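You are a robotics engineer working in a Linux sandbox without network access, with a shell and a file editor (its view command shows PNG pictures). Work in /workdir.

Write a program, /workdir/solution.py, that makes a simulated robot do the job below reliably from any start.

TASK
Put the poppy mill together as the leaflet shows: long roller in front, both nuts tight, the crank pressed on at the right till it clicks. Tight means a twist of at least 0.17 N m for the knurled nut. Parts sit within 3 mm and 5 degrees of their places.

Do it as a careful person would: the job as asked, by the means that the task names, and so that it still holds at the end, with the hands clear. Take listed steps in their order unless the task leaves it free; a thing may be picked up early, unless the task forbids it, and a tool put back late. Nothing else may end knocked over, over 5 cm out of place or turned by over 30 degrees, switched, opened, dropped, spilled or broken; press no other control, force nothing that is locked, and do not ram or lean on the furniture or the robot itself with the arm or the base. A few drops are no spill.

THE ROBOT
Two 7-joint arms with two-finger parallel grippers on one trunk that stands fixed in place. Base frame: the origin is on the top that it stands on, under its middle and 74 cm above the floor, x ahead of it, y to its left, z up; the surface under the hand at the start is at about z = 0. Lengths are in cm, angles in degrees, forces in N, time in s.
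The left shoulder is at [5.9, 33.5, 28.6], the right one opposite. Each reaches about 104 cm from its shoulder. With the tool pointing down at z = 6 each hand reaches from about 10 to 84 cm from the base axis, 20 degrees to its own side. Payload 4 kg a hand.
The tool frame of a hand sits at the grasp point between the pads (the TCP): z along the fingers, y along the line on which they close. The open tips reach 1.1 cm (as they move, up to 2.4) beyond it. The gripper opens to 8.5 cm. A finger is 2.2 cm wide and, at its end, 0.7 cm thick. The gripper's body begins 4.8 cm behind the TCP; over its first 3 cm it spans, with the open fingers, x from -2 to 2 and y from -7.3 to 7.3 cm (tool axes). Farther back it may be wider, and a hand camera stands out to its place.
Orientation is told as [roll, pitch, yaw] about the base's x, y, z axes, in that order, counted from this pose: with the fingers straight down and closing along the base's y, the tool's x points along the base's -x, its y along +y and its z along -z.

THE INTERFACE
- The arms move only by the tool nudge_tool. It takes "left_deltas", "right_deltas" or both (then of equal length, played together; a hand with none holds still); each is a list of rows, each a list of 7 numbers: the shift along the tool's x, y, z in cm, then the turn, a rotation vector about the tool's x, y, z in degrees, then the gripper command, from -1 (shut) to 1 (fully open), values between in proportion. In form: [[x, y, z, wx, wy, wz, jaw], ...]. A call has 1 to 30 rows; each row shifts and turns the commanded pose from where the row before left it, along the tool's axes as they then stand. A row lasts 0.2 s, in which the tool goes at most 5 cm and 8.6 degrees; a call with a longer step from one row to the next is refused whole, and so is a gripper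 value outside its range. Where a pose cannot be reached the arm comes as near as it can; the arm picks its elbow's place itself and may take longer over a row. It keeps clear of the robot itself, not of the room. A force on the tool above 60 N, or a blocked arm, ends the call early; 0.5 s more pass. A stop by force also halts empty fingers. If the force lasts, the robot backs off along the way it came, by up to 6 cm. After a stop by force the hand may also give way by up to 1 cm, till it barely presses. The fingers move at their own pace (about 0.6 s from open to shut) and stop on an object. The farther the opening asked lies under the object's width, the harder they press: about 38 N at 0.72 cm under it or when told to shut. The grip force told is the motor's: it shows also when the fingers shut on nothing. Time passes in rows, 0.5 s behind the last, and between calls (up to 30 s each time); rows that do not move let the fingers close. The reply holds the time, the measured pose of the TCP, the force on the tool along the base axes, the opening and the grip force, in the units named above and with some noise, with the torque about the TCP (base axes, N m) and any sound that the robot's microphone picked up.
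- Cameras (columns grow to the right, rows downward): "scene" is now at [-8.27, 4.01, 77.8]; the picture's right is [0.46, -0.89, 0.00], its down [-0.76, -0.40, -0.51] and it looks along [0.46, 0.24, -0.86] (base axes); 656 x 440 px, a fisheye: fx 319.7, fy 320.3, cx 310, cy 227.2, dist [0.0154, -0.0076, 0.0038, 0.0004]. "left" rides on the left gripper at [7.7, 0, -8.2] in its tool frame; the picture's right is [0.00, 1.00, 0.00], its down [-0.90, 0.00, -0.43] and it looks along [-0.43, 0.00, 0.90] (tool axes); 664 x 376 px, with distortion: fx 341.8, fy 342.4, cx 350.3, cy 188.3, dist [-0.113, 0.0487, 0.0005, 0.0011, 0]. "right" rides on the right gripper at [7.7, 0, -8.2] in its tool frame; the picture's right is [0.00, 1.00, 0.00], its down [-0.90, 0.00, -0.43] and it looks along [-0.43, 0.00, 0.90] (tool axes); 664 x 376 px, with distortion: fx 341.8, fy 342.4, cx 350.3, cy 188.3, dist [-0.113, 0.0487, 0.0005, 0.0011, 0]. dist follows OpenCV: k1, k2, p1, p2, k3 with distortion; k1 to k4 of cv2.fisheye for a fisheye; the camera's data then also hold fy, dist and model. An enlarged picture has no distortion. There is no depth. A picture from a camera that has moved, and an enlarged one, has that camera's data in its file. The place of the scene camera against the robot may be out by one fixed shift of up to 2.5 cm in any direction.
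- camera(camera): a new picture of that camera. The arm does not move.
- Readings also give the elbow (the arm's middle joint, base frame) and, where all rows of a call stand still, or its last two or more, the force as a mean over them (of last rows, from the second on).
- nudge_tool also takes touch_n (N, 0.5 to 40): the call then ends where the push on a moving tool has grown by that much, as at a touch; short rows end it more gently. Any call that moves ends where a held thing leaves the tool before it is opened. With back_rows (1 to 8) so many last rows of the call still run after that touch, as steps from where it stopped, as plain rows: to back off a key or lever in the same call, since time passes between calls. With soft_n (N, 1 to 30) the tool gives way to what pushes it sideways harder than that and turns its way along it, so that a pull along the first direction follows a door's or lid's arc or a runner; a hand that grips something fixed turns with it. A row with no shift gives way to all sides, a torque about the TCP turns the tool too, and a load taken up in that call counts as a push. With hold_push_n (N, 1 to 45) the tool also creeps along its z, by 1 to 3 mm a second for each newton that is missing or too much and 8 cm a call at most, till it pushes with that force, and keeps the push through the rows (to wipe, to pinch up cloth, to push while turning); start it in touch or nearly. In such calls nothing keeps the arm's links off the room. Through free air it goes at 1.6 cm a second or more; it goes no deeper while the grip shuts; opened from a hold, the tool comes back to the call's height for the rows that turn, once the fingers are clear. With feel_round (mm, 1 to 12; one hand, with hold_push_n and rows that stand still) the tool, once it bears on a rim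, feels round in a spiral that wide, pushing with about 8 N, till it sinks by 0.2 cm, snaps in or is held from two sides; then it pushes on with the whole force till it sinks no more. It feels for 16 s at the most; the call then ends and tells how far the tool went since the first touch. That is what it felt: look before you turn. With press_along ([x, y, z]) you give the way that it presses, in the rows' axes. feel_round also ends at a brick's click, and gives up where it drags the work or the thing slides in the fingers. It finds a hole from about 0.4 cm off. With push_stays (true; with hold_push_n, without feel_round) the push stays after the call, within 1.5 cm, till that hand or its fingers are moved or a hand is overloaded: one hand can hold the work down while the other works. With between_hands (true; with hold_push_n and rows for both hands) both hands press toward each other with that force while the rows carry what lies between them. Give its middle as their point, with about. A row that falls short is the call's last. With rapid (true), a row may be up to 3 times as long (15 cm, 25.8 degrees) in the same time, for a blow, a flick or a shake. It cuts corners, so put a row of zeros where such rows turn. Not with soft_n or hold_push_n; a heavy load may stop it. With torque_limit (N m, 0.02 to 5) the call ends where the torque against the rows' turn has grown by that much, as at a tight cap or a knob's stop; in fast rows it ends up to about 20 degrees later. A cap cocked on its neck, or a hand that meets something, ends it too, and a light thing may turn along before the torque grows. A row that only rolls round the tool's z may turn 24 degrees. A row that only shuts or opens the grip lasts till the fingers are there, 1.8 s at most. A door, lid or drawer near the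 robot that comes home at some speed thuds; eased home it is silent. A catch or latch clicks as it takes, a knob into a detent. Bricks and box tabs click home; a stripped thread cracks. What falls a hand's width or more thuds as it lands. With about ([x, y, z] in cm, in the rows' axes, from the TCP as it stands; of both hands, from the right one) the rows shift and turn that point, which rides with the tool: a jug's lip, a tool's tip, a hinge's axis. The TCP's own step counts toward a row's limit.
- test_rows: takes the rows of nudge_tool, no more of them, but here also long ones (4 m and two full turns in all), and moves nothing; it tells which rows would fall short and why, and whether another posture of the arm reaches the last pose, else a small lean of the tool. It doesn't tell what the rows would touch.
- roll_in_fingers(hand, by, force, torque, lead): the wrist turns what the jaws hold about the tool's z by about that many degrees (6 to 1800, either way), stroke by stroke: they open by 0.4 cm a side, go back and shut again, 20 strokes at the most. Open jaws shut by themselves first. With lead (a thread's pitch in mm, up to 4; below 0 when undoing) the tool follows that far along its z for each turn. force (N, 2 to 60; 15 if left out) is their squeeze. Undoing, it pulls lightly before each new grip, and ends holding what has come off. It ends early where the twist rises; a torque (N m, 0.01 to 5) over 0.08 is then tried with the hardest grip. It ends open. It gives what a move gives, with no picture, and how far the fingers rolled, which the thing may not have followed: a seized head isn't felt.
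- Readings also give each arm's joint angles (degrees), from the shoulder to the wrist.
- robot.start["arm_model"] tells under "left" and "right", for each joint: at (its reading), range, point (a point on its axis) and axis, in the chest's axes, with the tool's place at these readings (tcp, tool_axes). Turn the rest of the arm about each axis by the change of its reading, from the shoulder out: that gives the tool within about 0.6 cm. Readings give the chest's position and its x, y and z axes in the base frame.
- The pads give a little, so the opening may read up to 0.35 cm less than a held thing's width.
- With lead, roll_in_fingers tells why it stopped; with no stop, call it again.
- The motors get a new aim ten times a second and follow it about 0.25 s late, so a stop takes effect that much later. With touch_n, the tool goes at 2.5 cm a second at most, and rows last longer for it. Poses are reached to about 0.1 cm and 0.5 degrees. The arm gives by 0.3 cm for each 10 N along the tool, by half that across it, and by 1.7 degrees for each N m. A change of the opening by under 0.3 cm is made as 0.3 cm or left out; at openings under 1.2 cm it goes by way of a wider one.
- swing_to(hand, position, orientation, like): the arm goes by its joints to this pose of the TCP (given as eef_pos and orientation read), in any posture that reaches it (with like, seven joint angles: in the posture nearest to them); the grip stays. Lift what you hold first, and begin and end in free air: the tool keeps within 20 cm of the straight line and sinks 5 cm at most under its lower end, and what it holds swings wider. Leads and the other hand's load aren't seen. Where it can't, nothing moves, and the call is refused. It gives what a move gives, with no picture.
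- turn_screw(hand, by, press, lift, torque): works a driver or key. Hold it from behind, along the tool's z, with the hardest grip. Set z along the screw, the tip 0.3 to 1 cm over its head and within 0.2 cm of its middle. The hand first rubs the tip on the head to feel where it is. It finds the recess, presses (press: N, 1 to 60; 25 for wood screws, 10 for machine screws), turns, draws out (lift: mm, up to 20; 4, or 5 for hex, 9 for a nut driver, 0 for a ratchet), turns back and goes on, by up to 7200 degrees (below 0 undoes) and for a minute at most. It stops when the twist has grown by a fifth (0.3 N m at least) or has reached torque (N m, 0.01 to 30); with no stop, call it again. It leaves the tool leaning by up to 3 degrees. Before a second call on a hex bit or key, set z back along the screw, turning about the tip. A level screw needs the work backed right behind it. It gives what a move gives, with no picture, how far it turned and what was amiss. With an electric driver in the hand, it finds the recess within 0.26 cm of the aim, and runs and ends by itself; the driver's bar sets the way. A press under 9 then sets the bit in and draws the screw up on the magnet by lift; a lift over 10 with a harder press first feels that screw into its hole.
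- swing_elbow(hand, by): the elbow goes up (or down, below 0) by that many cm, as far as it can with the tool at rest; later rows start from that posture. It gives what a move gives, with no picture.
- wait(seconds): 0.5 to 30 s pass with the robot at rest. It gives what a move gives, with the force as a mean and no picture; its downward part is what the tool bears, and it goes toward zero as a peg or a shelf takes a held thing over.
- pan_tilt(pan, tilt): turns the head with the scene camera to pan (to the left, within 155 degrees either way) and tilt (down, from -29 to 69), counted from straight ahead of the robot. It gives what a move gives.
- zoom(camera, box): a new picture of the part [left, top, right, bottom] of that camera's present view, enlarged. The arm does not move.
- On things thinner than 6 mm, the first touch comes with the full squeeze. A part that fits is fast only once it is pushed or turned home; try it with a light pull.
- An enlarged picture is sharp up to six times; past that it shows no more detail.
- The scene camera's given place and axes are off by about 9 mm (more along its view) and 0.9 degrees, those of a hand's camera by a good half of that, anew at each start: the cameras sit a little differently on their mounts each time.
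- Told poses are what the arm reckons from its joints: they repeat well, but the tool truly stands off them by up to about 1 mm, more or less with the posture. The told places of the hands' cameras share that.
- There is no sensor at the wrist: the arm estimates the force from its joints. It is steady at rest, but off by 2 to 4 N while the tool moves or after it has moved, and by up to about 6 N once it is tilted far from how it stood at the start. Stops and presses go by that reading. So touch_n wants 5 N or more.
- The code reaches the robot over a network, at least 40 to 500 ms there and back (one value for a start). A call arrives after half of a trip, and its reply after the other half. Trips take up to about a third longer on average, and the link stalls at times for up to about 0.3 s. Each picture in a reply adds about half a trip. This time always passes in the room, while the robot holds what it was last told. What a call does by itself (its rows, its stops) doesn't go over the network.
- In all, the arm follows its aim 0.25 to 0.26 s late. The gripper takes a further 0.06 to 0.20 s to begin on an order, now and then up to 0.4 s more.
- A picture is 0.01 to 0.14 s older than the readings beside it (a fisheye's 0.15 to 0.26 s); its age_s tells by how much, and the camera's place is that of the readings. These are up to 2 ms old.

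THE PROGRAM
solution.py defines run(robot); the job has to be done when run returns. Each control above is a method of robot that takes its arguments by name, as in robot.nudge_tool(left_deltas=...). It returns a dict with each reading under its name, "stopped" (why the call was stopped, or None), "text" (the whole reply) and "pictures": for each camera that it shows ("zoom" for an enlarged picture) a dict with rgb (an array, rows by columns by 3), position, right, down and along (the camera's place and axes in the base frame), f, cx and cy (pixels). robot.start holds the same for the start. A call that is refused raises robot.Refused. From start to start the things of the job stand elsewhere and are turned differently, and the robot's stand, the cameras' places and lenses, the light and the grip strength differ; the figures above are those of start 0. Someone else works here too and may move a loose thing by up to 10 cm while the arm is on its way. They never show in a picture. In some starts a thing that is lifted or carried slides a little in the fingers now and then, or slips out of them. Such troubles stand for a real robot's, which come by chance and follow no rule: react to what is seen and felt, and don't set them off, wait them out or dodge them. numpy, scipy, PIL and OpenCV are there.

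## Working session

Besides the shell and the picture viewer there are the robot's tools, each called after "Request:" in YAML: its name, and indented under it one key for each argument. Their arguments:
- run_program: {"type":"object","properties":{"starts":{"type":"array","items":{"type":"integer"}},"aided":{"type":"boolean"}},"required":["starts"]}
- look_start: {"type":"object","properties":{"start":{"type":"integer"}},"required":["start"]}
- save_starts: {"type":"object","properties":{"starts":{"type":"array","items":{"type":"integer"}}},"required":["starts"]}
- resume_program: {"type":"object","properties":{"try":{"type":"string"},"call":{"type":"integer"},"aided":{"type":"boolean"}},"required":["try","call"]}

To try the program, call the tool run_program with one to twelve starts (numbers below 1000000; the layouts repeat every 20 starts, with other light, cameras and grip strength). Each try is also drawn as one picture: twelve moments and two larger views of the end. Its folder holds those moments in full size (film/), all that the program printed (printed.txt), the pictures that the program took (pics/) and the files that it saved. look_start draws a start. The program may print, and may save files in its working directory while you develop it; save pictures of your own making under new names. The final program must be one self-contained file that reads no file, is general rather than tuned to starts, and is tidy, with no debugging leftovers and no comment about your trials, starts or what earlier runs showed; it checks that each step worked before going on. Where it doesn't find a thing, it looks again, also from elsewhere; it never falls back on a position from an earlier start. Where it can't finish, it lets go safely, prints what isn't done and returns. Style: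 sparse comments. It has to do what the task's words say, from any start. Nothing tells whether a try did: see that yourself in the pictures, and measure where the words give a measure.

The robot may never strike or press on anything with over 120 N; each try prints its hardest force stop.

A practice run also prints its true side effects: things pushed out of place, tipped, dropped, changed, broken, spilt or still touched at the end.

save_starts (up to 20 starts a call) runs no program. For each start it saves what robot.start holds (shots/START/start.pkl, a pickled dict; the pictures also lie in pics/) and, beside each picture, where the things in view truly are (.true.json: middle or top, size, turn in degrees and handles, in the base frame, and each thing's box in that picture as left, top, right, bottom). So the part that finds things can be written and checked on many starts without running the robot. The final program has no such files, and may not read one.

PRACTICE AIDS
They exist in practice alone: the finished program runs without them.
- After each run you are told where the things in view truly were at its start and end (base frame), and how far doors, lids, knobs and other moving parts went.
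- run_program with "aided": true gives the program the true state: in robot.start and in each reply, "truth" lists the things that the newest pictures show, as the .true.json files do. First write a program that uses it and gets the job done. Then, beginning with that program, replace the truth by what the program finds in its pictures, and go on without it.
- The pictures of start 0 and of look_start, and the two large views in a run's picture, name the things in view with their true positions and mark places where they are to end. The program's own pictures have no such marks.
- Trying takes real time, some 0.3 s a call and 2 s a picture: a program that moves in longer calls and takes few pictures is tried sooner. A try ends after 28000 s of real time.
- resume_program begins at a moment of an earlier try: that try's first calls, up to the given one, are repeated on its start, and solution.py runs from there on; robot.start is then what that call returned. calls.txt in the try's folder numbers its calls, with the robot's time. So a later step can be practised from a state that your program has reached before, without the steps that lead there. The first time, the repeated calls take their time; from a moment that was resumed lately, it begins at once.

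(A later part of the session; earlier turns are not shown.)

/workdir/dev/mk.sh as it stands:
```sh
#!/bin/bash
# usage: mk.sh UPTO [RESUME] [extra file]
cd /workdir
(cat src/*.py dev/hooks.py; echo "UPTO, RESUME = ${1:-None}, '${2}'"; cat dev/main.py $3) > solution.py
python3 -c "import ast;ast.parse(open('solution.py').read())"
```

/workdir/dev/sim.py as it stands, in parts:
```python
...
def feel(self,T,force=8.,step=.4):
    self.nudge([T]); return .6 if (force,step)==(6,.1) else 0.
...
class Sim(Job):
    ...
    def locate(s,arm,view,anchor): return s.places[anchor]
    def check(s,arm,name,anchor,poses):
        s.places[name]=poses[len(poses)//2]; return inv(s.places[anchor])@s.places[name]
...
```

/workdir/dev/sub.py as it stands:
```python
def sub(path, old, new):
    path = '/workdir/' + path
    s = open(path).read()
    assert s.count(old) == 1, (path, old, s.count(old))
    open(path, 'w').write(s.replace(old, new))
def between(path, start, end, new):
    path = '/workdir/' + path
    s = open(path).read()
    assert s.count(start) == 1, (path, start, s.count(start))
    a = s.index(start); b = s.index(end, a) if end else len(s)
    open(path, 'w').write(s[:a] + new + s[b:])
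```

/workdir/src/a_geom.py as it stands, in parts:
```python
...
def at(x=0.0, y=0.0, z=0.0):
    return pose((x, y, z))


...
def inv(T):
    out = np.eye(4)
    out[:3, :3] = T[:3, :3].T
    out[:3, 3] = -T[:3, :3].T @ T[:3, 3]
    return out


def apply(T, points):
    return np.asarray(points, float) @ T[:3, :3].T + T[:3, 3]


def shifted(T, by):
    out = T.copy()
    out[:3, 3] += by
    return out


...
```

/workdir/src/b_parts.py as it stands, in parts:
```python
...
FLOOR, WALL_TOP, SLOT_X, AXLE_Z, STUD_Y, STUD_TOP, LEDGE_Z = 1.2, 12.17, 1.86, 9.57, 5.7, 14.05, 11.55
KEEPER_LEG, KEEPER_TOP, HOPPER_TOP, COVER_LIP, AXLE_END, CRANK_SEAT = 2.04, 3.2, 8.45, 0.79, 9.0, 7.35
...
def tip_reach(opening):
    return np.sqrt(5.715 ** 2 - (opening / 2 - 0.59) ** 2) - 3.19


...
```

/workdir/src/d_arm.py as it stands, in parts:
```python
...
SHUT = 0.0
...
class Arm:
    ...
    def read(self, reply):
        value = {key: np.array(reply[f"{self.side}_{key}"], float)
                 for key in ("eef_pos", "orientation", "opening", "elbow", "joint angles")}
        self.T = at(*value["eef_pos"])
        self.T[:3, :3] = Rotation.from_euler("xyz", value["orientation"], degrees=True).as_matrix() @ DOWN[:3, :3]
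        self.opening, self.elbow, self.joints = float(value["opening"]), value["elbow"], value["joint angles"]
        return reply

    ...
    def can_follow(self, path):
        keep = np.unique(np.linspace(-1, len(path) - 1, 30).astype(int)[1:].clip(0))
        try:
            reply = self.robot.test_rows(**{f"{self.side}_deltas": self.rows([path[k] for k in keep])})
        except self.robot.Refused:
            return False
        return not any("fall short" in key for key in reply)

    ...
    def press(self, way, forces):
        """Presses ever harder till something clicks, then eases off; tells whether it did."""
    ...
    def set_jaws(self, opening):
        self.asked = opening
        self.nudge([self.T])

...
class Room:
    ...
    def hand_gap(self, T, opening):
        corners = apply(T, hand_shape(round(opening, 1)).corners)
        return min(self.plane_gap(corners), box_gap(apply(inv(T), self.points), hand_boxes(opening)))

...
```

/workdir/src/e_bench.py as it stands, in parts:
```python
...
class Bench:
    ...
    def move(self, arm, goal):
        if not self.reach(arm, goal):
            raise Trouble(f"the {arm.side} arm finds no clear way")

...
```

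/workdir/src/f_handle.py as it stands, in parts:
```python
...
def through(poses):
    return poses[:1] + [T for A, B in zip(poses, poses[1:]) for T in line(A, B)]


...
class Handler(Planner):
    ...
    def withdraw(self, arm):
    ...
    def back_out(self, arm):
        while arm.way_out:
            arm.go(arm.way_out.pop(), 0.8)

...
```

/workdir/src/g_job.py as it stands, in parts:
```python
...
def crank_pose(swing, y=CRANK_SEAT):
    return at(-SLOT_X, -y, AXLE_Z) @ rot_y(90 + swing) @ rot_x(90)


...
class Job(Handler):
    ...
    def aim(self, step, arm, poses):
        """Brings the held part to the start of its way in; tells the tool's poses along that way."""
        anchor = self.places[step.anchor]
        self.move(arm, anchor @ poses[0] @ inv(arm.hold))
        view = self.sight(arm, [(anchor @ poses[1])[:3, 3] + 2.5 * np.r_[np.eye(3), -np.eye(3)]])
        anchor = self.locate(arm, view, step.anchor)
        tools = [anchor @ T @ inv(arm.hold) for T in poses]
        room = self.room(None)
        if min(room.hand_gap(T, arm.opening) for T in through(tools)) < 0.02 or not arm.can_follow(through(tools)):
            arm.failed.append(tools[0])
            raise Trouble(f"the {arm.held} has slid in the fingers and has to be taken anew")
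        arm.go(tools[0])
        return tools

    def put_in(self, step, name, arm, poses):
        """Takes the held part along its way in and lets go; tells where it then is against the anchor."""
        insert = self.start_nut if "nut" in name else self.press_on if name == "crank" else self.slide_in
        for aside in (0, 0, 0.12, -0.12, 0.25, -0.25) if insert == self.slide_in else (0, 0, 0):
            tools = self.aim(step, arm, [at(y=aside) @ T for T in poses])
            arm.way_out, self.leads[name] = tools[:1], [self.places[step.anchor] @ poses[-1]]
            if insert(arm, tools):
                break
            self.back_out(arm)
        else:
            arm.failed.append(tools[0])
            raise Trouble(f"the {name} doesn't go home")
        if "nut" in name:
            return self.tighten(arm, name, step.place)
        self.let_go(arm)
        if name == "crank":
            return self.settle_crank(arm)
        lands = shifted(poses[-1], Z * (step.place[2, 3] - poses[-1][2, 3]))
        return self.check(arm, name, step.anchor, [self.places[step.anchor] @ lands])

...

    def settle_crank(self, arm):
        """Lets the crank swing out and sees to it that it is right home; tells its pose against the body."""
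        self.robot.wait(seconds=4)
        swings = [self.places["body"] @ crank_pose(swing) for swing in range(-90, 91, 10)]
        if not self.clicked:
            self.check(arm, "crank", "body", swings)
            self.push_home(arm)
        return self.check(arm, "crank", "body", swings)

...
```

```bash
cd /workdir; grep -A2 "test_rows" runs/033_start305/log.txt | cut -c1-300 | head -20; sed -n '/STEP short roller/,/STEP left keeper/p' runs/033_start305/say.txt | grep -v "match\|travel\|straighten" | cut -c1-190
```

```text
[102 189s] ==== STEP short roller
[102 189s] choose short roller left w 3.6 open 5.800000000000001 pick [ 11.04 -17.17   4.5 ] tilt 0 roll 30 play 10 put [38.   -5.   10.84] tilt 45 roll 58 play 13 3.6s
[107 200s]   inspect short roller [ 11.03 -17.15   2.63  -0.05  -0.23 155.36] moved [0.08 0.18]
[110 205s]   feel short -0.08 err [ 0.06 -0.04  0.08 -0.2   0.03  0.06] F [-0.3, -0.9, 1.2]
[111 206s]   jaws 0.0 3.55 F [-0.1, -1.0, 1.3]
[112 208s]    > nudge_tool stopped in row 4 (left hand): the held thing left the tool; the commanded pose is now the measured one None
[112 208s] PRINT short roller: the short roller slipped out of the fingers
[113 210s] FIND AGAIN
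[123 221s]   find scene short roller 0.52 [ 51.55 -17.59   2.78  -0.     0.    -2.16]
[132 238s]   looks 3 at [ 51.55 -17.59   2.78]
[132 238s]   cand short roller False [19.06  0.37  0.65] [ 53.26 -18.08   1.79  -0.    -0.     1.88] 2.1s
[132 238s]   cand short roller False [13.06  0.37  0.71] [  53.4   -29.03    2.78    0.     -0.   -178.78] 2.1s
[132 238s]   cand short roller False [13.03  0.4   0.45] [ 53.11 -35.55   1.8    0.     0.   171.54] 2.1s
[148 268s]   looks 3 at [ 11.03 -17.21   1.44]
[148 268s]   cand short roller False [240.83   0.78   0.85] [ 10.96 -17.27   2.63  -0.05  -0.23 154.9 ] 0.3s
[148 268s] choose short roller left w 3.6 open 5.800000000000001 pick [ 10.96 -17.27   4.42] tilt 0 roll 31 play 11 put [38.   -5.   10.84] tilt 45 roll 58 play 13 3.2s
[154 285s]   inspect short roller [ 11.04 -17.27   2.6   -0.07  -0.3  154.94] moved [0.08 0.07]
[157 290s]   feel short -0.05 err [ 0.02 -0.11  0.05  0.1  -0.03  0.04] F [0.9, -1.9, 1.5]
[158 291s]   jaws 0.0 3.55 F [0.8, -1.7, 1.7]
[163 298s]   sight hold [ 0.01  0.   -0.05] [ 0.03 -0.43 -0.01]
[163 298s]   anchor [-0.13 -0.08 -0.12 -0.03 -0.03  0.19]
[163 298s] PRINT short roller: the short roller has slid in the fingers and has to be taken anew
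[163 298s] choose short roller left w 3.55 open 3.55 pick [37.99 -4.91 15.9 ] tilt 45 roll 56 play 8 put [46.02 47.98  3.55] tilt 0 roll 50 play 24 0.1s
[163 298s] PRINT LAY short roller [46. 48.] [0]
[168 307s]   sight hold [-0.01 -0.    0.03] [ 0.02  0.15 -0.18]
[170 311s]   feel short 0.01 err [ 0.06  0.01 -0.01 -0.15  0.01 -0.1 ] F [-0.6, -1.0, -0.3]
[171 312s]   jaws 5.55 5.56 F [-0.8, -1.2, 1.2]
[173 314s]   inspect short roller [  46.07   48.16    1.59    0.14    0.12 -120.52] moved [0.17 0.62]
[173 314s] choose short roller left w 3.6 open 5.800000000000001 pick [46.07 48.16  3.38] tilt 0 roll 231 play 23 put [38.   -5.   10.84] tilt 45 roll 238 play 13 1.3s
[176 322s]   inspect short roller [  46.04   48.07    1.58    0.14    0.11 -120.64] moved [0.1  0.12]
[179 326s]   feel short -0.06 err [ 0.11  0.02  0.06  0.06 -0.08 -0.24] F [-0.2, -0.9, 0.4]
[180 328s]   jaws 0.0 3.52 F [1.0, -0.8, 0.1]
[185 336s]   sight hold [ 0.47 -0.   -0.07] [ 0.01 -0.09  0.02]
[185 336s]   anchor [-0.18 -0.13 -0.08  0.01 -0.02 -0.14]
[185 336s] PRINT short roller: the short roller has slid in the fingers and has to be taken anew
[185 336s] choose short roller left w 3.52 open 3.52 pick [37.95 -4.96 15.87] tilt 45 roll 236 play 8 put [45.76 48.41  3.53] tilt 0 roll 261 play 23 0.1s
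[185 336s] PRINT LAY short roller [46. 48.] [0]
[190 346s]   sight hold [-0.01  0.    0.  ] [-0.   -0.15  0.13]
[192 350s]   feel short -0.0 err [ 0.05  0.04 -0.   -0.09  0.27 -0.05] F [-1.2, -0.5, -0.9]
[193 351s]   jaws 5.52 5.56 F [-1.3, -0.7, 1.0]
[195 353s]   inspect short roller [  46.01   47.86    1.6    -0.05   -0.3  -149.92] moved [0.07 0.07]
[195 353s] choose short roller left w 3.6 open 5.800000000000001 pick [46.   47.87  3.39] tilt 0 roll 261 play 23 put [37.63 -5.   12.12] tilt 30 roll 237 play 29 2.7s
[198 357s]   inspect short roller [  46.     47.86    1.58   -0.06   -0.27 -149.87] moved [0.01 0.06]
[201 362s]   feel short 0.03 err [-0.05 -0.03 -0.03 -0.1   0.12  0.13] F [0.3, -1.6, 2.0]
[202 364s]   jaws 0.0 3.52 F [0.9, -1.0, 2.1]
[205 367s]    > nudge_tool stopped in row 4 (left hand): the held thing left the tool; the commanded pose is now the measured one None
[205 367s] PRINT short roller: the short roller slipped out of the fingers
[206 369s] FIND AGAIN
[215 371s]   find scene short roller 0.63 [45.68 47.74  2.76 -0.    0.   30.81]
[224 387s]   looks 3 at [45.68 47.74  2.76]
[224 387s]   cand short roller False [276.53   0.8    0.9 ] [  46.15   48.18    1.62   -0.06   -0.27 -149.59] 2.7s
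[224 387s]   cand short roller False [272.13   0.8    0.89] [46.16 48.19  1.7  -0.   -0.   30.29] 2.7s
[224 387s]   cand short roller False [33.82  0.39  0.87] [46.37 48.98  2.77  0.    0.   17.42] 2.7s
[224 387s] choose short roller left w 3.6 open 5.800000000000001 pick [46.15 48.19  3.42] tilt 0 roll 261 play 23 put [37.63 -5.   12.12] tilt 30 roll 237 play 29 2.5s
[227 396s]   inspect short roller [  46.14   48.15    1.61   -0.07   -0.24 -149.67] moved [0.04 0.08]
[230 401s]   feel short 0.08 err [-0.01  0.03 -0.08 -0.1  -0.16 -0.07] F [-0.1, -1.9, 1.7]
[231 402s]   jaws 0.0 3.55 F [0.0, -1.9, 1.6]
[237 411s]   sight hold [-0.05  0.    0.04] [ 0.02 -0.21  0.09]
[237 411s]   anchor [-0.18 -0.11 -0.09  0.01 -0.   -0.1 ]
[240 416s]   feel short -0.01 err [-0.12 -0.02  0.   -0.08 -0.13  0.16] F [-1.3, -1.8, -2.0]
[241 417s]   jaws 5.55 5.59 F [-1.5, -2.2, -1.1]
[243 419s]   anchor [-0.2  -0.14 -0.1  -0.01 -0.02 -0.09]
[243 419s] CHECK short roller [   1.82   -0.      9.59  -46.47   -1.4  -173.64]
[243 419s] ==== STEP left keeper
```

View /workdir/runs/033_start306/o306_crank.jpg

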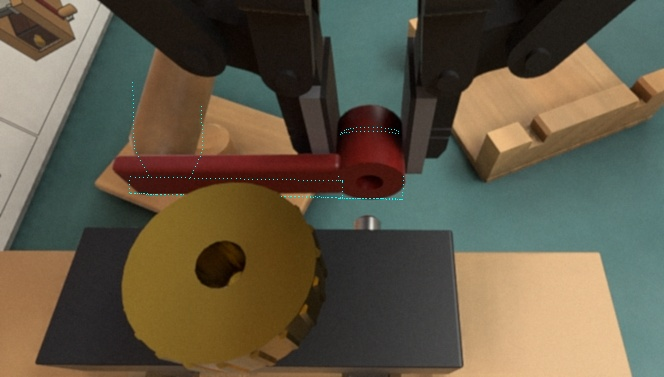

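```bash
cd /workdir; python3 - <<'E'
exec(open('/workdir/dev/sub.py').read())
sub('src/g_job.py','''        anchor = self.locate(arm, view, step.anchor)
        tools = [anchor @ T @ inv(arm.hold) for T in poses]
        room = self.room(None)
        if min(room.hand_gap(T, arm.opening) for T in through(tools)) < 0.02 or not arm.can_follow(through(tools)):
''','''        seen, room = self.locate(arm, view, step.anchor), self.room(None)
        tools = [seen @ T @ inv(arm.hold) for T in poses]
        gap = min(room.hand_gap(anchor @ inv(seen) @ T, arm.opening) for T in through(tools))
        if gap < 0.02 or not arm.can_follow(through(tools)):
''')
E
dev/mk.sh None
```

```text
(no output)
```

Request:
run_program:
  starts: [307,308,309,310,311,312,313]

```text
start 307: the program ran to its end; ended at 1129 s after 375 calls; force stops 0; side effects: none; picture: runs/034_start307/film.png
truly, at the start (base frame, cm): meal scuttle middle [26.3, 7.1, 2.5], turned 172.0 degrees; long roller middle [31.0, -30.8, 2.8], turned 1.0 degrees; short roller middle [23.8, -29.5, 2.8], turned 1.0 degrees; axle keeper middle [46.7, 34.3, 1.6], turned 106.0 degrees; axle keeper middle [21.6, 25.9, 1.6], turned -35.0 degrees; seed hopper middle [47.4, 12.9, 4.3], turned -109.0 degrees; hopper cover middle [21.0, -13.3, 1.8], turned 11.0 degrees; knurled nut middle [36.7, 16.7, 0.8], turned -105.0 degrees; knurled nut middle [50.6, 23.7, 0.8], turned -57.0 degrees; mill crank middle [31.0, -52.3, 1.1], turned -19.0 degrees; leaflet middle [61.5, -35.4, 13.3], turned -84.0 degrees; roller rest middle [27.5, -29.5, 1.6], turned -89.0 degrees
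truly, at the end (base frame, cm): meal scuttle middle [38.3, -10.1, 3.7], turned -90.0 degrees; long roller middle [37.9, -11.3, 9.6], turned 0.0 degrees; short roller middle [41.7, -10.0, 9.6], turned 0.0 degrees; axle keeper middle [39.9, -15.7, 11.8], turned 90.0 degrees; axle keeper middle [39.7, -4.3, 11.8], turned -90.0 degrees; seed hopper middle [39.8, -9.9, 15.9], turned -90.0 degrees; hopper cover middle [39.9, -9.8, 21.2], turned 90.0 degrees; knurled nut middle [39.8, -4.3, 14.2], turned -117.0 degrees; knurled nut middle [39.8, -15.7, 14.2], turned -102.0 degrees; mill crank middle [37.9, -20.2, 6.3], turned 179.0 degrees
[261] PRESS False 24 [-1.   0.   0.3] went 0.08
[275] crank: the crank sits 0.3 cm and 4 degrees off its place
[278] crank: the crank isn't where it was
[317] PRESS True 24 [ 1. -0.  0.] went 0.28
[342] caught hopper
[375] The poppy mill is put together.

start 308: the program ran to its end; ended at 1365 s after 590 calls; force stops 0; side effects: none; picture: runs/034_start308/film.png
truly, at the start (base frame, cm): meal scuttle middle [26.8, 25.4, 2.5], turned -121.0 degrees; long roller middle [27.0, -24.6, 2.8], turned 37.0 degrees; short roller middle [20.4, -27.8, 2.8], turned 37.0 degrees; axle keeper middle [50.0, 2.1, 1.6], turned 85.0 degrees; axle keeper middle [40.1, 19.0, 1.6], turned 77.0 degrees; seed hopper middle [21.9, -3.4, 4.3], turned 86.0 degrees; hopper cover middle [39.9, -33.1, 1.8], turned 8.0 degrees; knurled nut middle [34.8, 7.0, 0.8], turned 76.0 degrees; knurled nut middle [47.4, 16.3, 0.8], turned 171.0 degrees; mill crank middle [20.4, -44.9, 1.1], turned 98.0 degrees; roller rest middle [23.3, -25.6, 1.6], turned -53.0 degrees
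truly, at the end (base frame, cm): meal scuttle middle [38.3, -10.0, 3.7], turned -90.0 degrees; long roller middle [37.9, -11.3, 9.6], turned 180.0 degrees; short roller middle [41.6, -10.1, 9.6], turned 0.0 degrees; axle keeper middle [39.8, -4.2, 11.8], turned 90.0 degrees; axle keeper middle [39.8, -15.6, 11.8], turned 90.0 degrees; seed hopper middle [39.7, -10.1, 15.9], turned 90.0 degrees; hopper cover middle [39.7, -10.1, 21.2], turned 91.0 degrees; knurled nut middle [39.8, -4.3, 14.2], turned 61.0 degrees; knurled nut middle [39.8, -15.7, 14.2], turned 140.0 degrees; mill crank middle [38.0, -20.2, 6.3], turned 0.0 degrees
[69] LAY hopper [48. 36.] [0]
[71] scuttle: the hopper slipped out of the fingers
[98] LAY hopper [48. 36.] [0]
[189] left keeper: the keeper 1 has slid in the fingers and has to be taken anew
[189] LAY keeper 1 [22.  8.] [0]
[236] caught keeper 2
[243] caught keeper 2
[351] PRESS True 19 [-0.9 -0.   0.5] went 0.13
[366] hopper: the hopper slipped out of the fingers
[396] hopper: the hopper slipped out of the fingers
[423] LAY hopper [46. 14.] [1]
[433] hopper: the hopper isn't where it was
[470] caught hopper
[477] caught hopper
[484] caught hopper
[491] caught hopper
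[498] caught hopper
[505] caught hopper
[506] hopper: the hopper doesn't go home
[506] LAY hopper [46. 18.] [0]
[528] hopper: the hopper slipped out of the fingers
[590] The poppy mill is put together.

start 309: the program ran to its end; ended at 826 s after 314 calls; force stops 0; side effects: none; picture: runs/034_start309/film.png
truly, at the start (base frame, cm): meal scuttle middle [21.5, -7.3, 2.5], turned -10.0 degrees; long roller middle [26.3, -33.2, 2.8], turned -31.0 degrees; short roller middle [20.8, -28.3, 2.8], turned -31.0 degrees; axle keeper middle [43.2, 7.3, 1.6], turned 86.0 degrees; axle keeper middle [8.0, -5.8, 1.6], turned 162.0 degrees; seed hopper middle [24.0, 17.8, 4.3], turned 179.0 degrees; hopper cover middle [44.8, -38.6, 1.8], turned 142.0 degrees; knurled nut middle [45.0, 13.3, 0.8], turned -122.0 degrees; knurled nut middle [34.8, 23.2, 0.8], turned -85.0 degrees; mill crank middle [30.9, -47.5, 2.9], turned 179.0 degrees; roller rest middle [24.0, -30.2, 1.6], turned -121.0 degrees; leaflet middle [65.9, -42.9, 13.3], turned -86.0 degrees
truly, at the end (base frame, cm): meal scuttle middle [38.3, -10.0, 3.7], turned -90.0 degrees; long roller middle [37.9, -11.3, 9.6], turned 0.0 degrees; short roller middle [41.6, -9.9, 9.6], turned 0.0 degrees; axle keeper middle [39.8, -4.3, 11.8], turned 90.0 degrees; axle keeper middle [39.8, -15.7, 11.8], turned -90.0 degrees; seed hopper middle [39.7, -9.9, 15.9], turned 90.0 degrees; hopper cover middle [39.7, -9.8, 21.2], turned -90.0 degrees; knurled nut middle [39.8, -4.3, 14.2], turned -149.0 degrees; knurled nut middle [39.8, -15.7, 14.2], turned -124.0 degrees; mill crank middle [38.0, -20.2, 6.3], turned 0.0 degrees
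[136] caught keeper 2
[260] PRESS True 19 [ 0.7 -0.   0.7] went 0.22
[302] caught cover
[314] The poppy mill is put together.

start 310: the program ran to its end; ended at 818 s after 296 calls; force stops 0; side effects: none; picture: runs/034_start310/film.png
truly, at the start (base frame, cm): meal scuttle middle [24.0, -2.1, 2.5], turned -98.0 degrees; long roller middle [22.1, -25.6, 2.8], turned -11.0 degrees; short roller middle [15.3, -22.9, 2.8], turned -11.0 degrees; axle keeper middle [25.2, 13.1, 1.6], turned -35.0 degrees; axle keeper middle [33.7, 18.8, 1.6], turned 160.0 degrees; seed hopper middle [56.2, 8.7, 4.3], turned -110.0 degrees; hopper cover middle [37.6, -28.4, 1.8], turned 169.0 degrees; knurled nut middle [39.5, 10.2, 0.8], turned 119.0 degrees; knurled nut middle [27.7, 24.1, 0.8], turned -65.0 degrees; mill crank middle [37.7, -48.0, 2.9], turned -153.0 degrees; leaflet middle [64.3, -43.5, 13.3], turned -85.0 degrees; roller rest middle [18.9, -23.6, 1.6], turned -101.0 degrees
truly, at the end (base frame, cm): meal scuttle middle [38.3, -10.0, 3.7], turned -90.0 degrees; axle keeper middle [39.8, -4.3, 11.8], turned -90.0 degrees; axle keeper middle [39.8, -15.6, 11.8], turned 90.0 degrees; seed hopper middle [39.8, -9.9, 15.9], turned -90.0 degrees; hopper cover middle [39.9, -9.9, 21.2], turned -90.0 degrees; knurled nut middle [39.8, -4.3, 14.2], turned 98.0 degrees; knurled nut middle [39.8, -15.7, 14.2], turned -110.0 degrees; mill crank middle [38.0, -20.2, 6.3], turned 14.0 degrees
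[241] PRESS True 24 [-0.2 -0.   1. ] went 0.48
[284] caught cover
[296] The poppy mill is put together.

start 311: the program ran to its end; ended at 1135 s after 399 calls; force stops 0; side effects: none; picture: runs/034_start311/film.png
truly, at the start (base frame, cm): meal scuttle middle [50.3, -12.3, 2.5], turned 149.0 degrees; long roller middle [68.8, -14.8, 2.8], turned 108.0 degrees; short roller middle [69.7, -22.0, 2.8], turned 108.0 degrees; axle keeper middle [27.5, -16.0, 1.6], turned 59.0 degrees; axle keeper middle [39.9, 0.5, 1.6], turned 47.0 degrees; seed hopper middle [28.0, 12.1, 4.3], turned -169.0 degrees; hopper cover middle [75.7, 7.9, 1.8], turned -139.0 degrees; knurled nut middle [26.1, -5.1, 0.8], turned 123.0 degrees; knurled nut middle [21.4, -8.8, 0.8], turned 85.0 degrees; mill crank middle [79.9, -9.7, 2.9], turned -83.0 degrees
truly, at the end (base frame, cm): meal scuttle middle [55.0, 3.3, 3.7], turned 0.0 degrees; long roller middle [56.3, 3.0, 9.6], turned -90.0 degrees; short roller middle [55.0, 6.6, 9.6], turned 90.0 degrees; axle keeper middle [60.7, 4.8, 11.8], turned -180.0 degrees; axle keeper middle [49.3, 4.8, 11.8], turned 0.0 degrees; seed hopper middle [55.1, 4.7, 15.9], turned 180.0 degrees; hopper cover middle [55.2, 4.6, 21.2], turned 180.0 degrees; knurled nut middle [49.3, 4.8, 14.2], turned 146.0 degrees; knurled nut middle [60.7, 4.8, 14.2], turned 125.0 degrees; mill crank middle [65.2, 2.9, 6.3], turned -90.0 degrees
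[145] right keeper: the keeper 1 has slid in the fingers and has to be taken anew
[145] LAY keeper 1 [48. 24.] [0]
[182] left nut: the fingers didn't close on the nut 2
[288] LAY crank [ 49. -22.] [2]
[308] LAY crank [24. -9.] [0]
[340] PRESS False 24 [-1. -0. -0.] went 0.11
[352] PRESS True 32 [-1. -0. -0.] went 0.12
[399] The poppy mill is put together.

start 312: the program ran to its end; ended at 1444 s after 548 calls; force stops 0; side effects: none; picture: runs/034_start312/film.png
truly, at the start (base frame, cm): meal scuttle middle [16.8, -5.8, 2.5], turned -61.0 degrees; long roller middle [44.9, -32.0, 2.8], turned -3.0 degrees; short roller middle [37.8, -30.2, 2.8], turned -3.0 degrees; axle keeper middle [39.8, 7.5, 1.6], turned -9.0 degrees; axle keeper middle [24.8, 16.6, 1.6], turned -34.0 degrees; seed hopper middle [50.3, 14.9, 4.3], turned -20.0 degrees; hopper cover middle [55.3, -8.0, 1.8], turned -3.0 degrees; knurled nut middle [34.0, 18.0, 0.8], turned -90.0 degrees; knurled nut middle [23.0, 24.5, 0.8], turned 13.0 degrees; mill crank middle [36.5, -47.7, 1.1], turned -53.0 degrees; roller rest middle [41.4, -30.4, 1.6], turned -93.0 degrees; leaflet middle [62.3, -40.6, 13.3], turned -83.0 degrees
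truly, at the end (base frame, cm): meal scuttle middle [38.3, -10.0, 3.7], turned -90.0 degrees; long roller middle [37.9, -11.3, 9.6], turned -180.0 degrees; short roller middle [41.7, -10.0, 9.6], turned -180.0 degrees; axle keeper middle [39.8, -15.8, 11.8], turned -90.0 degrees; axle keeper middle [39.7, -4.3, 11.8], turned 90.0 degrees; seed hopper middle [39.8, -10.1, 15.9], turned -90.0 degrees; hopper cover middle [39.8, -10.1, 21.2], turned 90.0 degrees; knurled nut middle [39.8, -4.3, 14.2], turned -104.0 degrees; knurled nut middle [39.8, -15.7, 14.2], turned -37.0 degrees; mill crank middle [37.9, -20.2, 6.3], turned 178.0 degrees
[128] left keeper: the keeper 1 has slid in the fingers and has to be taken anew
[128] LAY keeper 1 [48. 34.] [0]
[138] left keeper: the keeper 1 isn't where it was
[175] left keeper: the keeper 2 slipped out of the fingers
[209] right keeper: the keeper 1 slipped out of the fingers
[239] LAY keeper 1 [46. 47.] [1]
[260] right keeper: the keeper 1 slipped out of the fingers
[286] LAY keeper 1 [58. 44.] [0]
[413] PRESS True 24 [ 1. -0.  0.] went 0.3
[452] cover: the cover slipped out of the fingers
[491] cover: the cover slipped out of the fingers
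[548] The poppy mill is put together.

start 313: the program ran to its end; ended at 1040 s after 357 calls; force stops 0; side effects: none; picture: runs/034_start313/film.png
truly, at the start (base frame, cm): meal scuttle middle [29.6, 24.3, 2.5], turned -171.0 degrees; long roller middle [21.4, -8.7, 2.8], turned 26.0 degrees; short roller middle [14.3, -10.7, 2.8], turned 26.0 degrees; axle keeper middle [22.2, 6.2, 1.6], turned 92.0 degrees; axle keeper middle [19.3, 12.7, 1.6], turned 30.0 degrees; seed hopper middle [37.4, 44.4, 4.3], turned 110.0 degrees; hopper cover middle [37.5, -28.2, 1.8], turned -178.0 degrees; knurled nut middle [44.4, 24.5, 0.8], turned 35.0 degrees; knurled nut middle [38.8, 24.2, 0.8], turned -146.0 degrees; mill crank middle [19.5, -32.7, 1.1], turned -46.0 degrees; roller rest middle [17.6, -9.0, 1.6], turned -64.0 degrees; leaflet middle [64.8, -31.4, 13.3], turned -83.0 degrees
truly, at the end (base frame, cm): meal scuttle middle [38.3, 0.0, 3.7], turned -90.0 degrees; long roller middle [37.9, -1.3, 9.6], turned -180.0 degrees; short roller middle [41.7, 0.0, 9.6], turned 0.0 degrees; axle keeper middle [39.8, 5.6, 11.8], turned 90.0 degrees; axle keeper middle [39.8, -5.8, 11.8], turned -90.0 degrees; seed hopper middle [39.7, 0.0, 15.9], turned 90.0 degrees; hopper cover middle [39.7, 0.0, 21.2], turned -90.0 degrees; knurled nut middle [39.8, -5.7, 14.2], turned 22.0 degrees; knurled nut middle [39.8, 5.7, 14.2], turned -165.0 degrees; mill crank middle [38.0, -10.2, 6.3], turned 0.0 degrees
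[91] long roller: the long roller slipped out of the fingers
[276] LAY crank [44. 31.] [0]
[311] PRESS True 14 [-1.  0.  0.] went 0.14
[357] The poppy mill is put together.
```

```bash
cd /workdir; ls runs/034_start311 | grep -v "^o[0-9]\|^state"; for d in runs/03[234]_start*; do echo "$(basename $d) H $(grep 'CHECK hopper' $d/say.txt | tail -1 | sed 's/.*hopper//') C $(grep 'CHECK cover' $d/say.txt | tail -1| sed 's/.*cover//') $(grep 'choose hopper' $d/say.txt | tail -1 | awk '{print $5}') $(grep 'choose cover' $d/say.txt | tail -1 | awk '{print $5}')"; done | tr -s ' '
```

```text
calls.txt
film
film.png
log.txt
pics
printed.txt
say.txt
solution.py
start.pkl
views.pkl
032_start214 H [ 0.12 -0.05 11.57 -0.08 0.05 179.9 ] C [-0.04 -0.02 7.67 0.28 -0.36 0.47] right right
032_start215 H [ 0.03 -0.05 11.6 0.66 -0.13 179.88] C [-0.08 -0.03 7.76 -0.35 0.36 -0.47] right right
032_start216 H [-0.02 -0.09 11.63 -0.01 0.13 -0.04] C [ 0.14 0.02 7.65 0.29 -0.17 -0.06] left right
032_start217 H [-0.03 -0.05 11.56 0.23 -0.06 0.09] C [-0.1 -0.03 7.83 -0.27 -0.13 0.23] left right
032_start218 H [ 0.05 -0.05 11.59 0.25 -0.01 -0.04] C [ 0.09 -0.07 7.68 0.28 0.06 -0.33] left left
032_start219 H [ 0.02 -0.08 11.62 0.11 0.25 0.2 ] C [ 0.04 -0.03 7.67 -0.11 0.18 0.81] right left
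032_start230 H [ -0. -0.08 11.58 0.33 -0.44 179.88] C [ 0.02 -0.05 7.72 0.46 0.02 -0.21] left right
033_start300 H [ -0.04 -0.08 11.55 -0.05 -0.11 -179.83] C [-0.06 0.06 7.74 0.13 0.08 0.03] left right
033_start301 H [ -0.07 -0.02 11.59 0. 0.47 -179.92] C [-0.04 0.1 7.68 0.28 -0.42 -0.16] left right
033_start302 H [-0.05 -0.05 11.55 0.19 0.28 0.23] C [-0.03 -0.04 7.73 -0.39 0. -0.06] right right
033_start303 H [-0.09 -0.02 11.62 0.07 -0.08 0.15] C [-0.04 -0.05 7.7 -0.31 -0.2 0.11] right right
033_start304 H [ 0.01 0.02 11.58 0.19 -0.19 179.61] C [ -0.05 0.06 7.74 -0.15 -0.28 -179.72] right left
033_start305 H [ -0.06 0.07 11.61 -0.26 -0.73 179.98] C [ 0.01 0.04 7.78 -0.15 0.03 -0.38] right right
033_start306 H [ 0.09 0.01 11.56 0.25 0.11 -0.14] C [ -0.11 0.09 7.62 -0.61 0.43 -179.67] left right
034_start307 H [ 0.02 0.02 11.64 -0.09 -0.21 -179.73] C [ 0.03 -0.01 7.63 0.31 -0.47 -0.1 ] left left
034_start308 H [-0.07 -0.06 11.57 -0.23 -0.15 0.32] C [ 0.09 -0.07 7.71 -0.13 -0.11 -179.82] left right
034_start309 H [-0.05 0.08 11.55 0.04 0.22 0.05] C [ -0.1 0.08 7.73 0.48 -0.59 -179.39] right right
034_start310 H [ 0.02 0.09 11.55 -0.18 0.03 -179.95] C [-0.03 0.01 7.81 0.11 0.38 -0.4 ] left right
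034_start311 H [-0.09 -0.09 11.66 0.02 0.2 -0.08] C [-0.04 -0.03 7.65 0.02 -0.13 0.06] right left
034_start312 H [ 0.04 -0.08 11.59 0.2 0.06 -0.13] C [ 0.07 0. 7.71 -0.03 -0.61 -179.61] left right
034_start313 H [-0.08 -0.02 11.56 0.22 0.14 0.04] C [ 0.02 -0.01 7.78 0.06 0.79 179.55] left right
```

```bash
cd /workdir; sed -n '/STEP hopper/,$p' runs/034_start311/say.txt | cut -c1-170; echo; sed -n '/^\[46[0-9] /,/^\[48[0-9] /p' runs/034_start308/say.txt | cut -c1-170
```

```text
[355 1057s] ==== STEP hopper
[355 1057s] choose hopper right w 7.8 open 8.5 pick [28.13 12.08  7.57] tilt 0 roll 143 play 38 put [55.11  4.71 19.12] tilt 0 roll 128 play 28 0.5s
[357 1063s]   travel left True [43.43 26.41 41.05] err [-0.15 -0.03  0.04 -0.2   0.2  -0.01] elbow off 0 [15, 8, 6] 0.0s
[359 1068s]   travel right True [28.13 12.08 15.57] err [-0.07  0.16  0.19 -0.6  -0.3  -0.5 ] elbow off 4 [56, 35, -13] 0.1s
[360 1068s]   match inspect hopper [0.87 1.  ]
[360 1068s]   inspect hopper [ 28.12  12.08   0.03  -0.09   0.05 100.61] moved [0.02 0.09]
[363 1074s]   feel short -0.07 err [-0.03 -0.    0.07  0.02 -0.21 -0.09] F [-2.0, 0.3, 1.4]
[364 1076s]   jaws 0.0 7.77 F [-1.9, -0.5, 2.1]
[369 1085s]   travel right True [55.11  4.71 23.62] err [ 0.02  0.05  0.03  0.1  -0.   -0.07] elbow off 3 [33, 47, -11] 0.1s
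[370 1085s]   match sight hopper [0.77 0.87]
[370 1085s]   sight hold [ 0.07  0.01 -0.05] [-0.06  0.12  0.08]
[370 1085s]   match <lambda> body [0.84 0.21]
[370 1085s]   anchor [-0.04 -0.04 -0.    0.   -0.01  0.01]
[373 1090s]   feel short 0.18 err [ 0.08  0.03 -0.18 -0.06 -0.08  0.02] F [-1.6, 2.5, 2.0]
[374 1092s]   jaws 8.5 8.53 F [-1.0, 1.6, 0.4]
[376 1095s]   match <lambda> body [0.85 0.42]
[376 1095s]   anchor [-0.01 -0.01 -0.    0.   -0.03  0.01]
[376 1095s]   match check hopper [0.77 1.  ]
[376 1095s] CHECK hopper [-0.09 -0.09 11.66  0.02  0.2  -0.08]
[376 1095s] ==== STEP cover
[376 1095s] choose cover left w 2.2 open 4.4 pick [75.53  7.87  3.99] tilt 15 roll 178 play 25 put [55.01  5.   23.31] tilt 15 roll 220 play 47 1.0s
[378 1100s]   travel right True [ 43.43 -26.39  41.05] err [-0.05 -0.02  0.05 -0.3   0.2  -0.08] elbow off 1 [6, 9, -5] 0.0s
[380 1105s]   travel left True [73.57  8.53 11.72] err [-0.06 -0.07  0.09  0.22 -0.1   0.29] elbow off 1 [19, 55, -2] 0.0s
[381 1105s]   match inspect cover [0.93 0.97]
[381 1105s]   inspect cover [ 75.69   7.92  -0.05  -0.02  -0.   131.19] moved [0.28 0.11]
[384 1112s]   feel short -0.01 err [ 0.03  0.09  0.01 -0.07 -0.01 -0.5 ] F [0.5, 0.9, 1.3]
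[385 1113s]   jaws 0.0 2.16 F [0.1, 1.3, 0.0]
[390 1122s]   travel left True [55.02  5.01 27.31] err [-0.09 -0.01  0.07  0.32 -0.17 -0.01] elbow off 4 [15, 29, -17] 0.2s
[391 1122s]   match sight cover [0.95 0.72]
[391 1122s]   sight hold [-0.11  0.    0.05] [-0.02 -0.2   0.49]
[391 1122s]   match <lambda> hopper [0. 0.]
[391 1122s]   anchor [0. 0. 0. 0. 0. 0.]
[394 1127s]   feel short 0.12 err [ 0.06  0.05 -0.11  0.16  0.04 -0.1 ] F [1.5, -0.1, -0.4]
[395 1129s]   jaws 4.16 4.16 F [1.6, 0.2, -0.1]
[397 1131s]   match <lambda> hopper [0. 0.]
[397 1131s]   anchor [0. 0. 0. 0. 0. 0.]
[397 1131s]   match check cover [0.92 0.95]
[397 1131s] CHECK cover [-0.04 -0.03  7.65  0.02 -0.13  0.06]
[399 1135s]   travel left True [43.43 26.41 41.05] err [-0.08  0.   -0.02 -0.2   0.3  -0.27] elbow off 2 [0, 9, -11] 0.0s
[399 1135s] PRINT The poppy mill is put together.
[399 1135s] MEM 328 CPU 106

[460 1162s]   feel short 0.07 err [-0.02  0.1  -0.07 -0.1  -0.27 -0.06] F [0.9, 1.7, 0.9]
[461 1164s]   jaws 0.0 7.76 F [1.4, 1.4, 0.9]
[466 1174s]   travel left True [ 39.48 -10.11  23.51] err [-0.11  0.03  0.02  0.04  0.1  -0.04] elbow off 5 [90, 30, 22] 0.1s
[467 1174s]   match sight hopper [0.9  0.87]
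[467 1174s]   sight hold [ 0.02 -0.05  0.11] [ 0.53 -3.5   0.13]
[467 1174s]   match <lambda> body [0. 0.]
[467 1174s]   anchor [0. 0. 0. 0. 0. 0.]
[470 1180s]   feel short 0.95 err [ 0.75  0.02 -0.59  0.17 -0.5   0.1 ] F [1.1, 2.2, -0.7]
[470 1180s] PRINT caught hopper
[473 1183s]   travel left True [ 38.93 -10.1   23.54] err [ 0.05  0.06 -0.04 -0.26 -0.1  -0.23] elbow off 6 [94, 30, 24] 0.0s
[474 1183s]   match sight hopper [0.88 0.87]
[474 1183s]   sight hold [-0.04 -0.01 -0.04] [-0.   -0.46  0.1 ]
[474 1183s]   match <lambda> body [0. 0.]
[474 1183s]   anchor [0. 0. 0. 0. 0. 0.]
[477 1188s]   feel short 0.99 err [ 0.77 -0.1  -0.61 -0.26 -0.16 -0.12] F [3.1, 0.4, 0.7]
[477 1188s] PRINT caught hopper
[480 1191s]   travel left True [38.93 -9.98 23.54] err [-0.04  0.    0.07  0.09  0.23  0.28] elbow off 6 [94, 31, 25] 0.0s
```

```bash
cd /workdir; sed -n '/STEP crank/,/STEP hopper/p' runs/034_start307/say.txt | grep -v "match sight" | cut -c1-190; grep -h -B8 "PRESS True \(26\|32\|38\|20\)" runs/03[234]*/say.txt | grep "feel\|PRESS\|CHECK"
```

```text
[241 841s] ==== STEP crank
[241 841s] choose crank right w 2.2 open 4.4 pick [ 28.11 -50.37   2.96] tilt 14 roll 210 play 17 put [ 37.99 -19.66  11.41] tilt 15 roll 256 play 25 0.3s
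[243 848s]   travel left True [41.71 45.99 41.05] err [ 0.01 -0.16  0.12 -0.    0.1   0.05] elbow off 0 [-13, 9, 9] 0.1s
[245 851s]   travel right True [ 27.49 -52.2   10.72] err [-0.04  0.1   0.05 -0.05  0.1   0.21] elbow off 1 [-56, 22, -2] 0.0s
[246 851s]   match inspect crank [0.61 1.  ]
[246 851s]   inspect crank [ 28.83 -48.51   1.    88.05 -14.59 -15.71] moved [0.3  1.02]
[249 857s]   feel short 0.03 err [ 0.02 -0.05 -0.03 -0.    0.18  0.21] F [0.4, -1.1, 1.9]
[250 859s]   jaws 0.0 2.2 F [0.0, -1.0, 1.7]
[253 864s]   travel right True [ 37.99 -22.51  11.41] err [-0.14  0.11 -0.09 -0.09 -0.2  -0.32] elbow off 3 [-5, 22, -12] 0.0s
[254 864s]   sight hold [-0.08  0.01 -0.  ] [-0.93  0.13 -0.36]
[254 864s]   match <lambda> body [0.86 0.34]
[254 864s]   anchor [ 0.02 -0.01 -0.02  0.01 -0.01  0.02]
[257 873s]   feel short 0.37 err [ 0.37 -0.01 -0.04 -0.14  0.04 -0.37] F [3.6, -3.6, 1.5]
[261 886s] PRINT PRESS False 24 [-1.   0.   0.3] went 0.08
[262 888s]   jaws 4.2 4.2 F [3.8, -1.7, 0.6]
[265 895s]   match <lambda> body [0.7  0.44]
[265 895s]   anchor [ 0.    0.03 -0.03  0.01 -0.01  0.01]
[265 895s]   match check crank [0.47 1.  ]
[265 895s] CHECK crank [ -1.78  -7.43   9.57  73.37  67.71 -73.95]
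[266 898s]   jaws 0.0 0.0 F [1.7, -1.4, 1.1]
[268 900s]   travel right True [ 37.82 -22.66  11.1 ] err [ 0.    0.06  0.01 -0.18 -0.09 -0.02] elbow off 3 [-5, 22, -10] 0.0s
[269 903s]   feel short 1.6 err [ 1.55  0.03 -0.41 -0.16  0.41  0.07] F [1.0, -2.5, 1.4]
[272 906s]   match <lambda> body [0.78 0.4 ]
[272 906s]   anchor [ 0.02  0.03 -0.03  0.    0.    0.01]
[272 906s]   match check crank [0.52 0.72]
[272 906s] CHECK crank [ -1.87  -7.27   9.95  66.61  65.93 -71.36]
[274 910s]   travel right True [ 39.94 -23.85  23.09] err [-0.07  0.05 -0.08  0.1   0.4  -0.1 ] elbow off 2 [6, 11, -11] 0.0s
[275 910s]   match <lambda> body [0.74 0.49]
[275 910s]   anchor [-0.    0.03 -0.02  0.01  0.   -0.09]
[275 910s]   match check crank [0.41 0.9 ]
[275 910s] CHECK crank [ -1.98  -7.07   9.66  65.85  67.83 -68.31]
[275 910s] PRINT crank: the crank sits 0.3 cm and 4 degrees off its place
[275 910s] choose crank right w 2.2 open 3.7 pick [ 37.95 -19.23  11.36] tilt 12 roll 81 play 25 put [ 37.99 -19.59  11.17] tilt 15 roll 76 play 25 0.3s
[277 916s]   travel right True [ 37.93 -20.93  19.18] err [ 0.04 -0.09  0.04 -0.04  0.49 -0.39] elbow off 7 [-26, 16, -42] 0.1s
[278 916s]   match inspect crank [0.01 0.79]
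[278 916s] PRINT crank: the crank isn't where it was
[278 916s] FIND AGAIN
[280 922s]   travel right True [ 32.87 -59.88  41.05] err [ 0.22 -0.08 -0.14 -0.   -0.2  -0.19] elbow off 2 [-58, 10, -16] 0.0s
[287 922s]   find scene crank 0.35 [  45.54  -17.66    1.08   -2.24 -125.13  127.33]
[289 934s]   travel left True [ 33.66 -20.17  18.59] err [ 0.01  0.02 -0.09  0.2  -0.   -0.  ] elbow off 7 [52, 47, -24] 0.1s
[292 942s]   travel left True [ 42.28 -21.23  18.59] err [-0.11  0.03  0.08  0.    0.1  -0.2 ] elbow off 2 [60, 54, 11] 0.1s
[295 949s]   travel left True [ 24.03 -16.42  11.72] err [ 0.01 -0.07 -0.03  0.2  -0.1   0.  ] elbow off 0 [93, 39, 2] 0.1s
[296 949s]   looks 3 at [ 38.04 -20.14   1.27]
[296 949s]   cand crank False [-21.71   0.29   0.74] [ 37.94 -16.85   9.67  65.07  68.31 -67.49] 2.6s
[296 949s]   cand crank False [-40.19   0.2    0.38] [ 44.01 -19.67   0.     0.    -0.   120.98] 2.6s
[296 949s]   cand crank False [-54.36   0.17   0.42] [ 42.87 -19.36   1.08  74.67  57.95  58.97] 2.6s
[296 949s]   cand crank True [282.31   0.73   0.9 ] [ 37.91 -18.27   9.59  77.39  74.83 -65.33] 42.1s
[296 949s]   cand crank True [186.33   0.6    0.9 ] [ 36.93 -18.17   9.53  81.71  67.36 -59.95] 42.1s
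[296 949s]   cand crank True [53.93  0.46  0.49] [  42.31  -14.95    1.     54.21 -132.02   86.68] 42.1s
[296 949s] choose crank right w 2.2 open 4.4 pick [ 37.84 -20.31  10.93] tilt 9 roll 91 play 23 put [ 37.99 -19.17  11.22] tilt 0 roll 113 play 28 0.4s
[299 988s]   travel left True [41.71 45.99 41.05] err [ 0.06  0.22 -0.19  0.1   0.1   0.11] elbow off 2 [3, 9, 29] 0.1s
[301 993s]   travel right True [ 37.74 -21.58  18.83] err [-0.22  0.21  0.04 -0.06 -0.09  0.36] elbow off 7 [-22, 16, -41] 0.0s
[302 993s]   match inspect crank [0.63 0.79]
[302 993s]   inspect crank [ 37.95 -18.27   9.61  76.62  75.13 -64.94] moved [0.05 0.79]
[305 999s]   feel short -0.06 err [ 0.05  0.04  0.05 -0.18  0.11  0.23] F [1.1, -2.9, 0.6]
[306 1001s]   jaws 0.0 2.15 F [0.9, -3.0, 1.7]
[309 1005s]   travel right True [ 37.99 -22.02  11.22] err [-0.01 -0.08  0.03  0.    0.2  -0.03] elbow off 7 [-3, 24, -28] 0.0s
[310 1005s]   sight hold [ 0.01 -0.07 -0.05] [ 0.1  -1.29 -1.2 ]
[310 1005s]   match <lambda> body [0. 0.]
[310 1005s]   anchor [ 0.04  0.04 -0.01 -0.    0.    0.  ]
[313 1014s]   feel short 0.37 err [-0.37 -0.04 -0.03 -0.12 -0.29 -0.03] F [2.7, -7.8, 0.9]
[316 1024s]    > nudge_tool  snap
[317 1026s] PRINT PRESS True 24 [ 1. -0.  0.] went 0.28
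[318 1029s]   jaws 2.8499999999999996 2.85 F [2.1, -1.3, 1.3]
[321 1037s]   match <lambda> body [0.85 0.28]
[321 1037s]   anchor [ 0.   -0.01 -0.02  0.    0.   -0.01]
[321 1037s]   match check crank [0.79 0.22]
[321 1037s]   match check crank [0.76 0.34]
[321 1037s]   match check crank [0.83 0.23]
[321 1037s] CHECK crank [ -1.94  -7.36   9.59  69.94  76.86 -69.01]
[323 1041s]   travel right True [ 35.74 -16.53  22.28] err [ 0.03 -0.03  0.01 -0.3  -0.1   0.2 ] elbow off 6 [-5, 14, -41] 0.0s
[324 1041s]   match <lambda> body [0.94 0.25]
[324 1041s]   anchor [ 0.03  0.01 -0.01  0.    0.   -0.03]
[324 1041s]   match check crank [0.77 0.31]
[324 1041s] CHECK crank [ -1.93  -7.35   9.55  68.23  70.02 -69.1 ]
[324 1041s] ==== STEP hopper
[306 866s] CHECK crank [ -1.93  -7.68   9.55  72.96  68.63 -68.69]
[310 874s]   feel short 0.77 err [-0.31  0.06 -0.71  0.05 -0.04  0.08] F [0.4, -3.1, -0.1]
[313 882s] PRINT PRESS True 26 [ 0.5 -0.   0.9] went 0.16
[287 841s] CHECK crank [ -1.89  -7.97   9.77  68.38  70.06 -68.34]
[292 851s]   feel short 0.22 err [-0.21  0.04 -0.03 -0.09 -0.29  0.17] F [1.2, -4.9, 0.8]
[296 863s] PRINT PRESS True 32 [ 1. -0.  0.] went 0.13
[316 839s] CHECK crank [ -1.94  -7.68   9.57  69.06  71.51 -65.89]
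[320 847s]   feel short 0.58 err [-0.15  0.06 -0.56 -0.06  0.04 -0.1 ] F [-1.7, -0.1, -1.7]
[324 858s] PRINT PRESS True 32 [ 0.3 -0.   1. ] went 0.16
[261 808s] CHECK crank [ -1.89  -7.8    9.59  75.22  70.24 -65.68]
[265 817s]   feel short 0.57 err [-0.29  0.03 -0.49 -0.3  -0.26  0.11] F [-0.7, -1.6, 3.9]
[269 828s] PRINT PRESS True 32 [ 0.5 -0.   0.9] went 0.14
[344 1031s] CHECK crank [ -1.82  -7.8    9.58  70.67  72.94 -68.29]
[348 1041s]   feel short 0.19 err [ 0.19  0.01 -0.04 -0.07  0.3  -0.04] F [5.9, -0.1, -2.0]
[352 1054s] PRINT PRESS True 32 [-1. -0. -0.] went 0.12
```

```bash
cd /workdir; python3 - <<'E'
exec(open('/workdir/dev/sub.py').read())
between('src/g_job.py','    def settle_crank(self, arm):',None,'''    def check_crank(self, arm):
        outs = (0,) if self.clicked else (0.3, 0.8, 1.3)
        poses = [crank_pose(swing, CRANK_SEAT + out) for swing in range(-90, 91, 10) for out in outs]
        return self.check(arm, "crank", "body", [self.places["body"] @ T for T in poses])

    def push_home(self, arm):
        """Pushes on the crank's hub with the shut fingers."""
        body, T = self.places["body"], arm.T.copy()
        way = body[:3, 1]
        x, _, z = way @ T[:3, :3]
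        T[:3, 3] = apply(body @ crank_pose(0), (0, 0, 2.19)) - T[:3, :3] @ [1.1 * x, 0, tip_reach(SHUT) - 0.8 * (1 - z)]
        arm.set_jaws(SHUT)
        self.move(arm, shifted(T, -2.6 * way))
        arm.way_out = [arm.T]
        if 0.2 < arm.feel(shifted(T, 0.6 * way), 8, 0.1) < 1.4:
            self.clicked = arm.press(way, (20, 26, 32, 38, 44))
        self.back_out(arm)
        self.withdraw(arm)
''')
sub('src/g_job.py','''            return self.settle_crank(arm)
''','''            self.robot.wait(seconds=4)
            if not self.clicked:
                self.check_crank(arm)
                self.push_home(arm)
            return self.check_crank(arm)
''')
sub('src/g_job.py','''        insert = self.start_nut if''','''        if name == "cover":
            # Its play and the hopper's would add up, so it is centred on the body once its lip is in.
            centre = (inv(self.places["hopper"]) @ self.places["body"] @ at(z=LEDGE_Z))[:3, 3] * [1, 1, 0]
            poses = [poses[0], shifted(poses[-1], 0.35 * Z), shifted(poses[-1], centre)]
        insert = self.start_nut if''')
E
dev/mk.sh None 034_start307/state241.pkl
```

```text
(no output)
```

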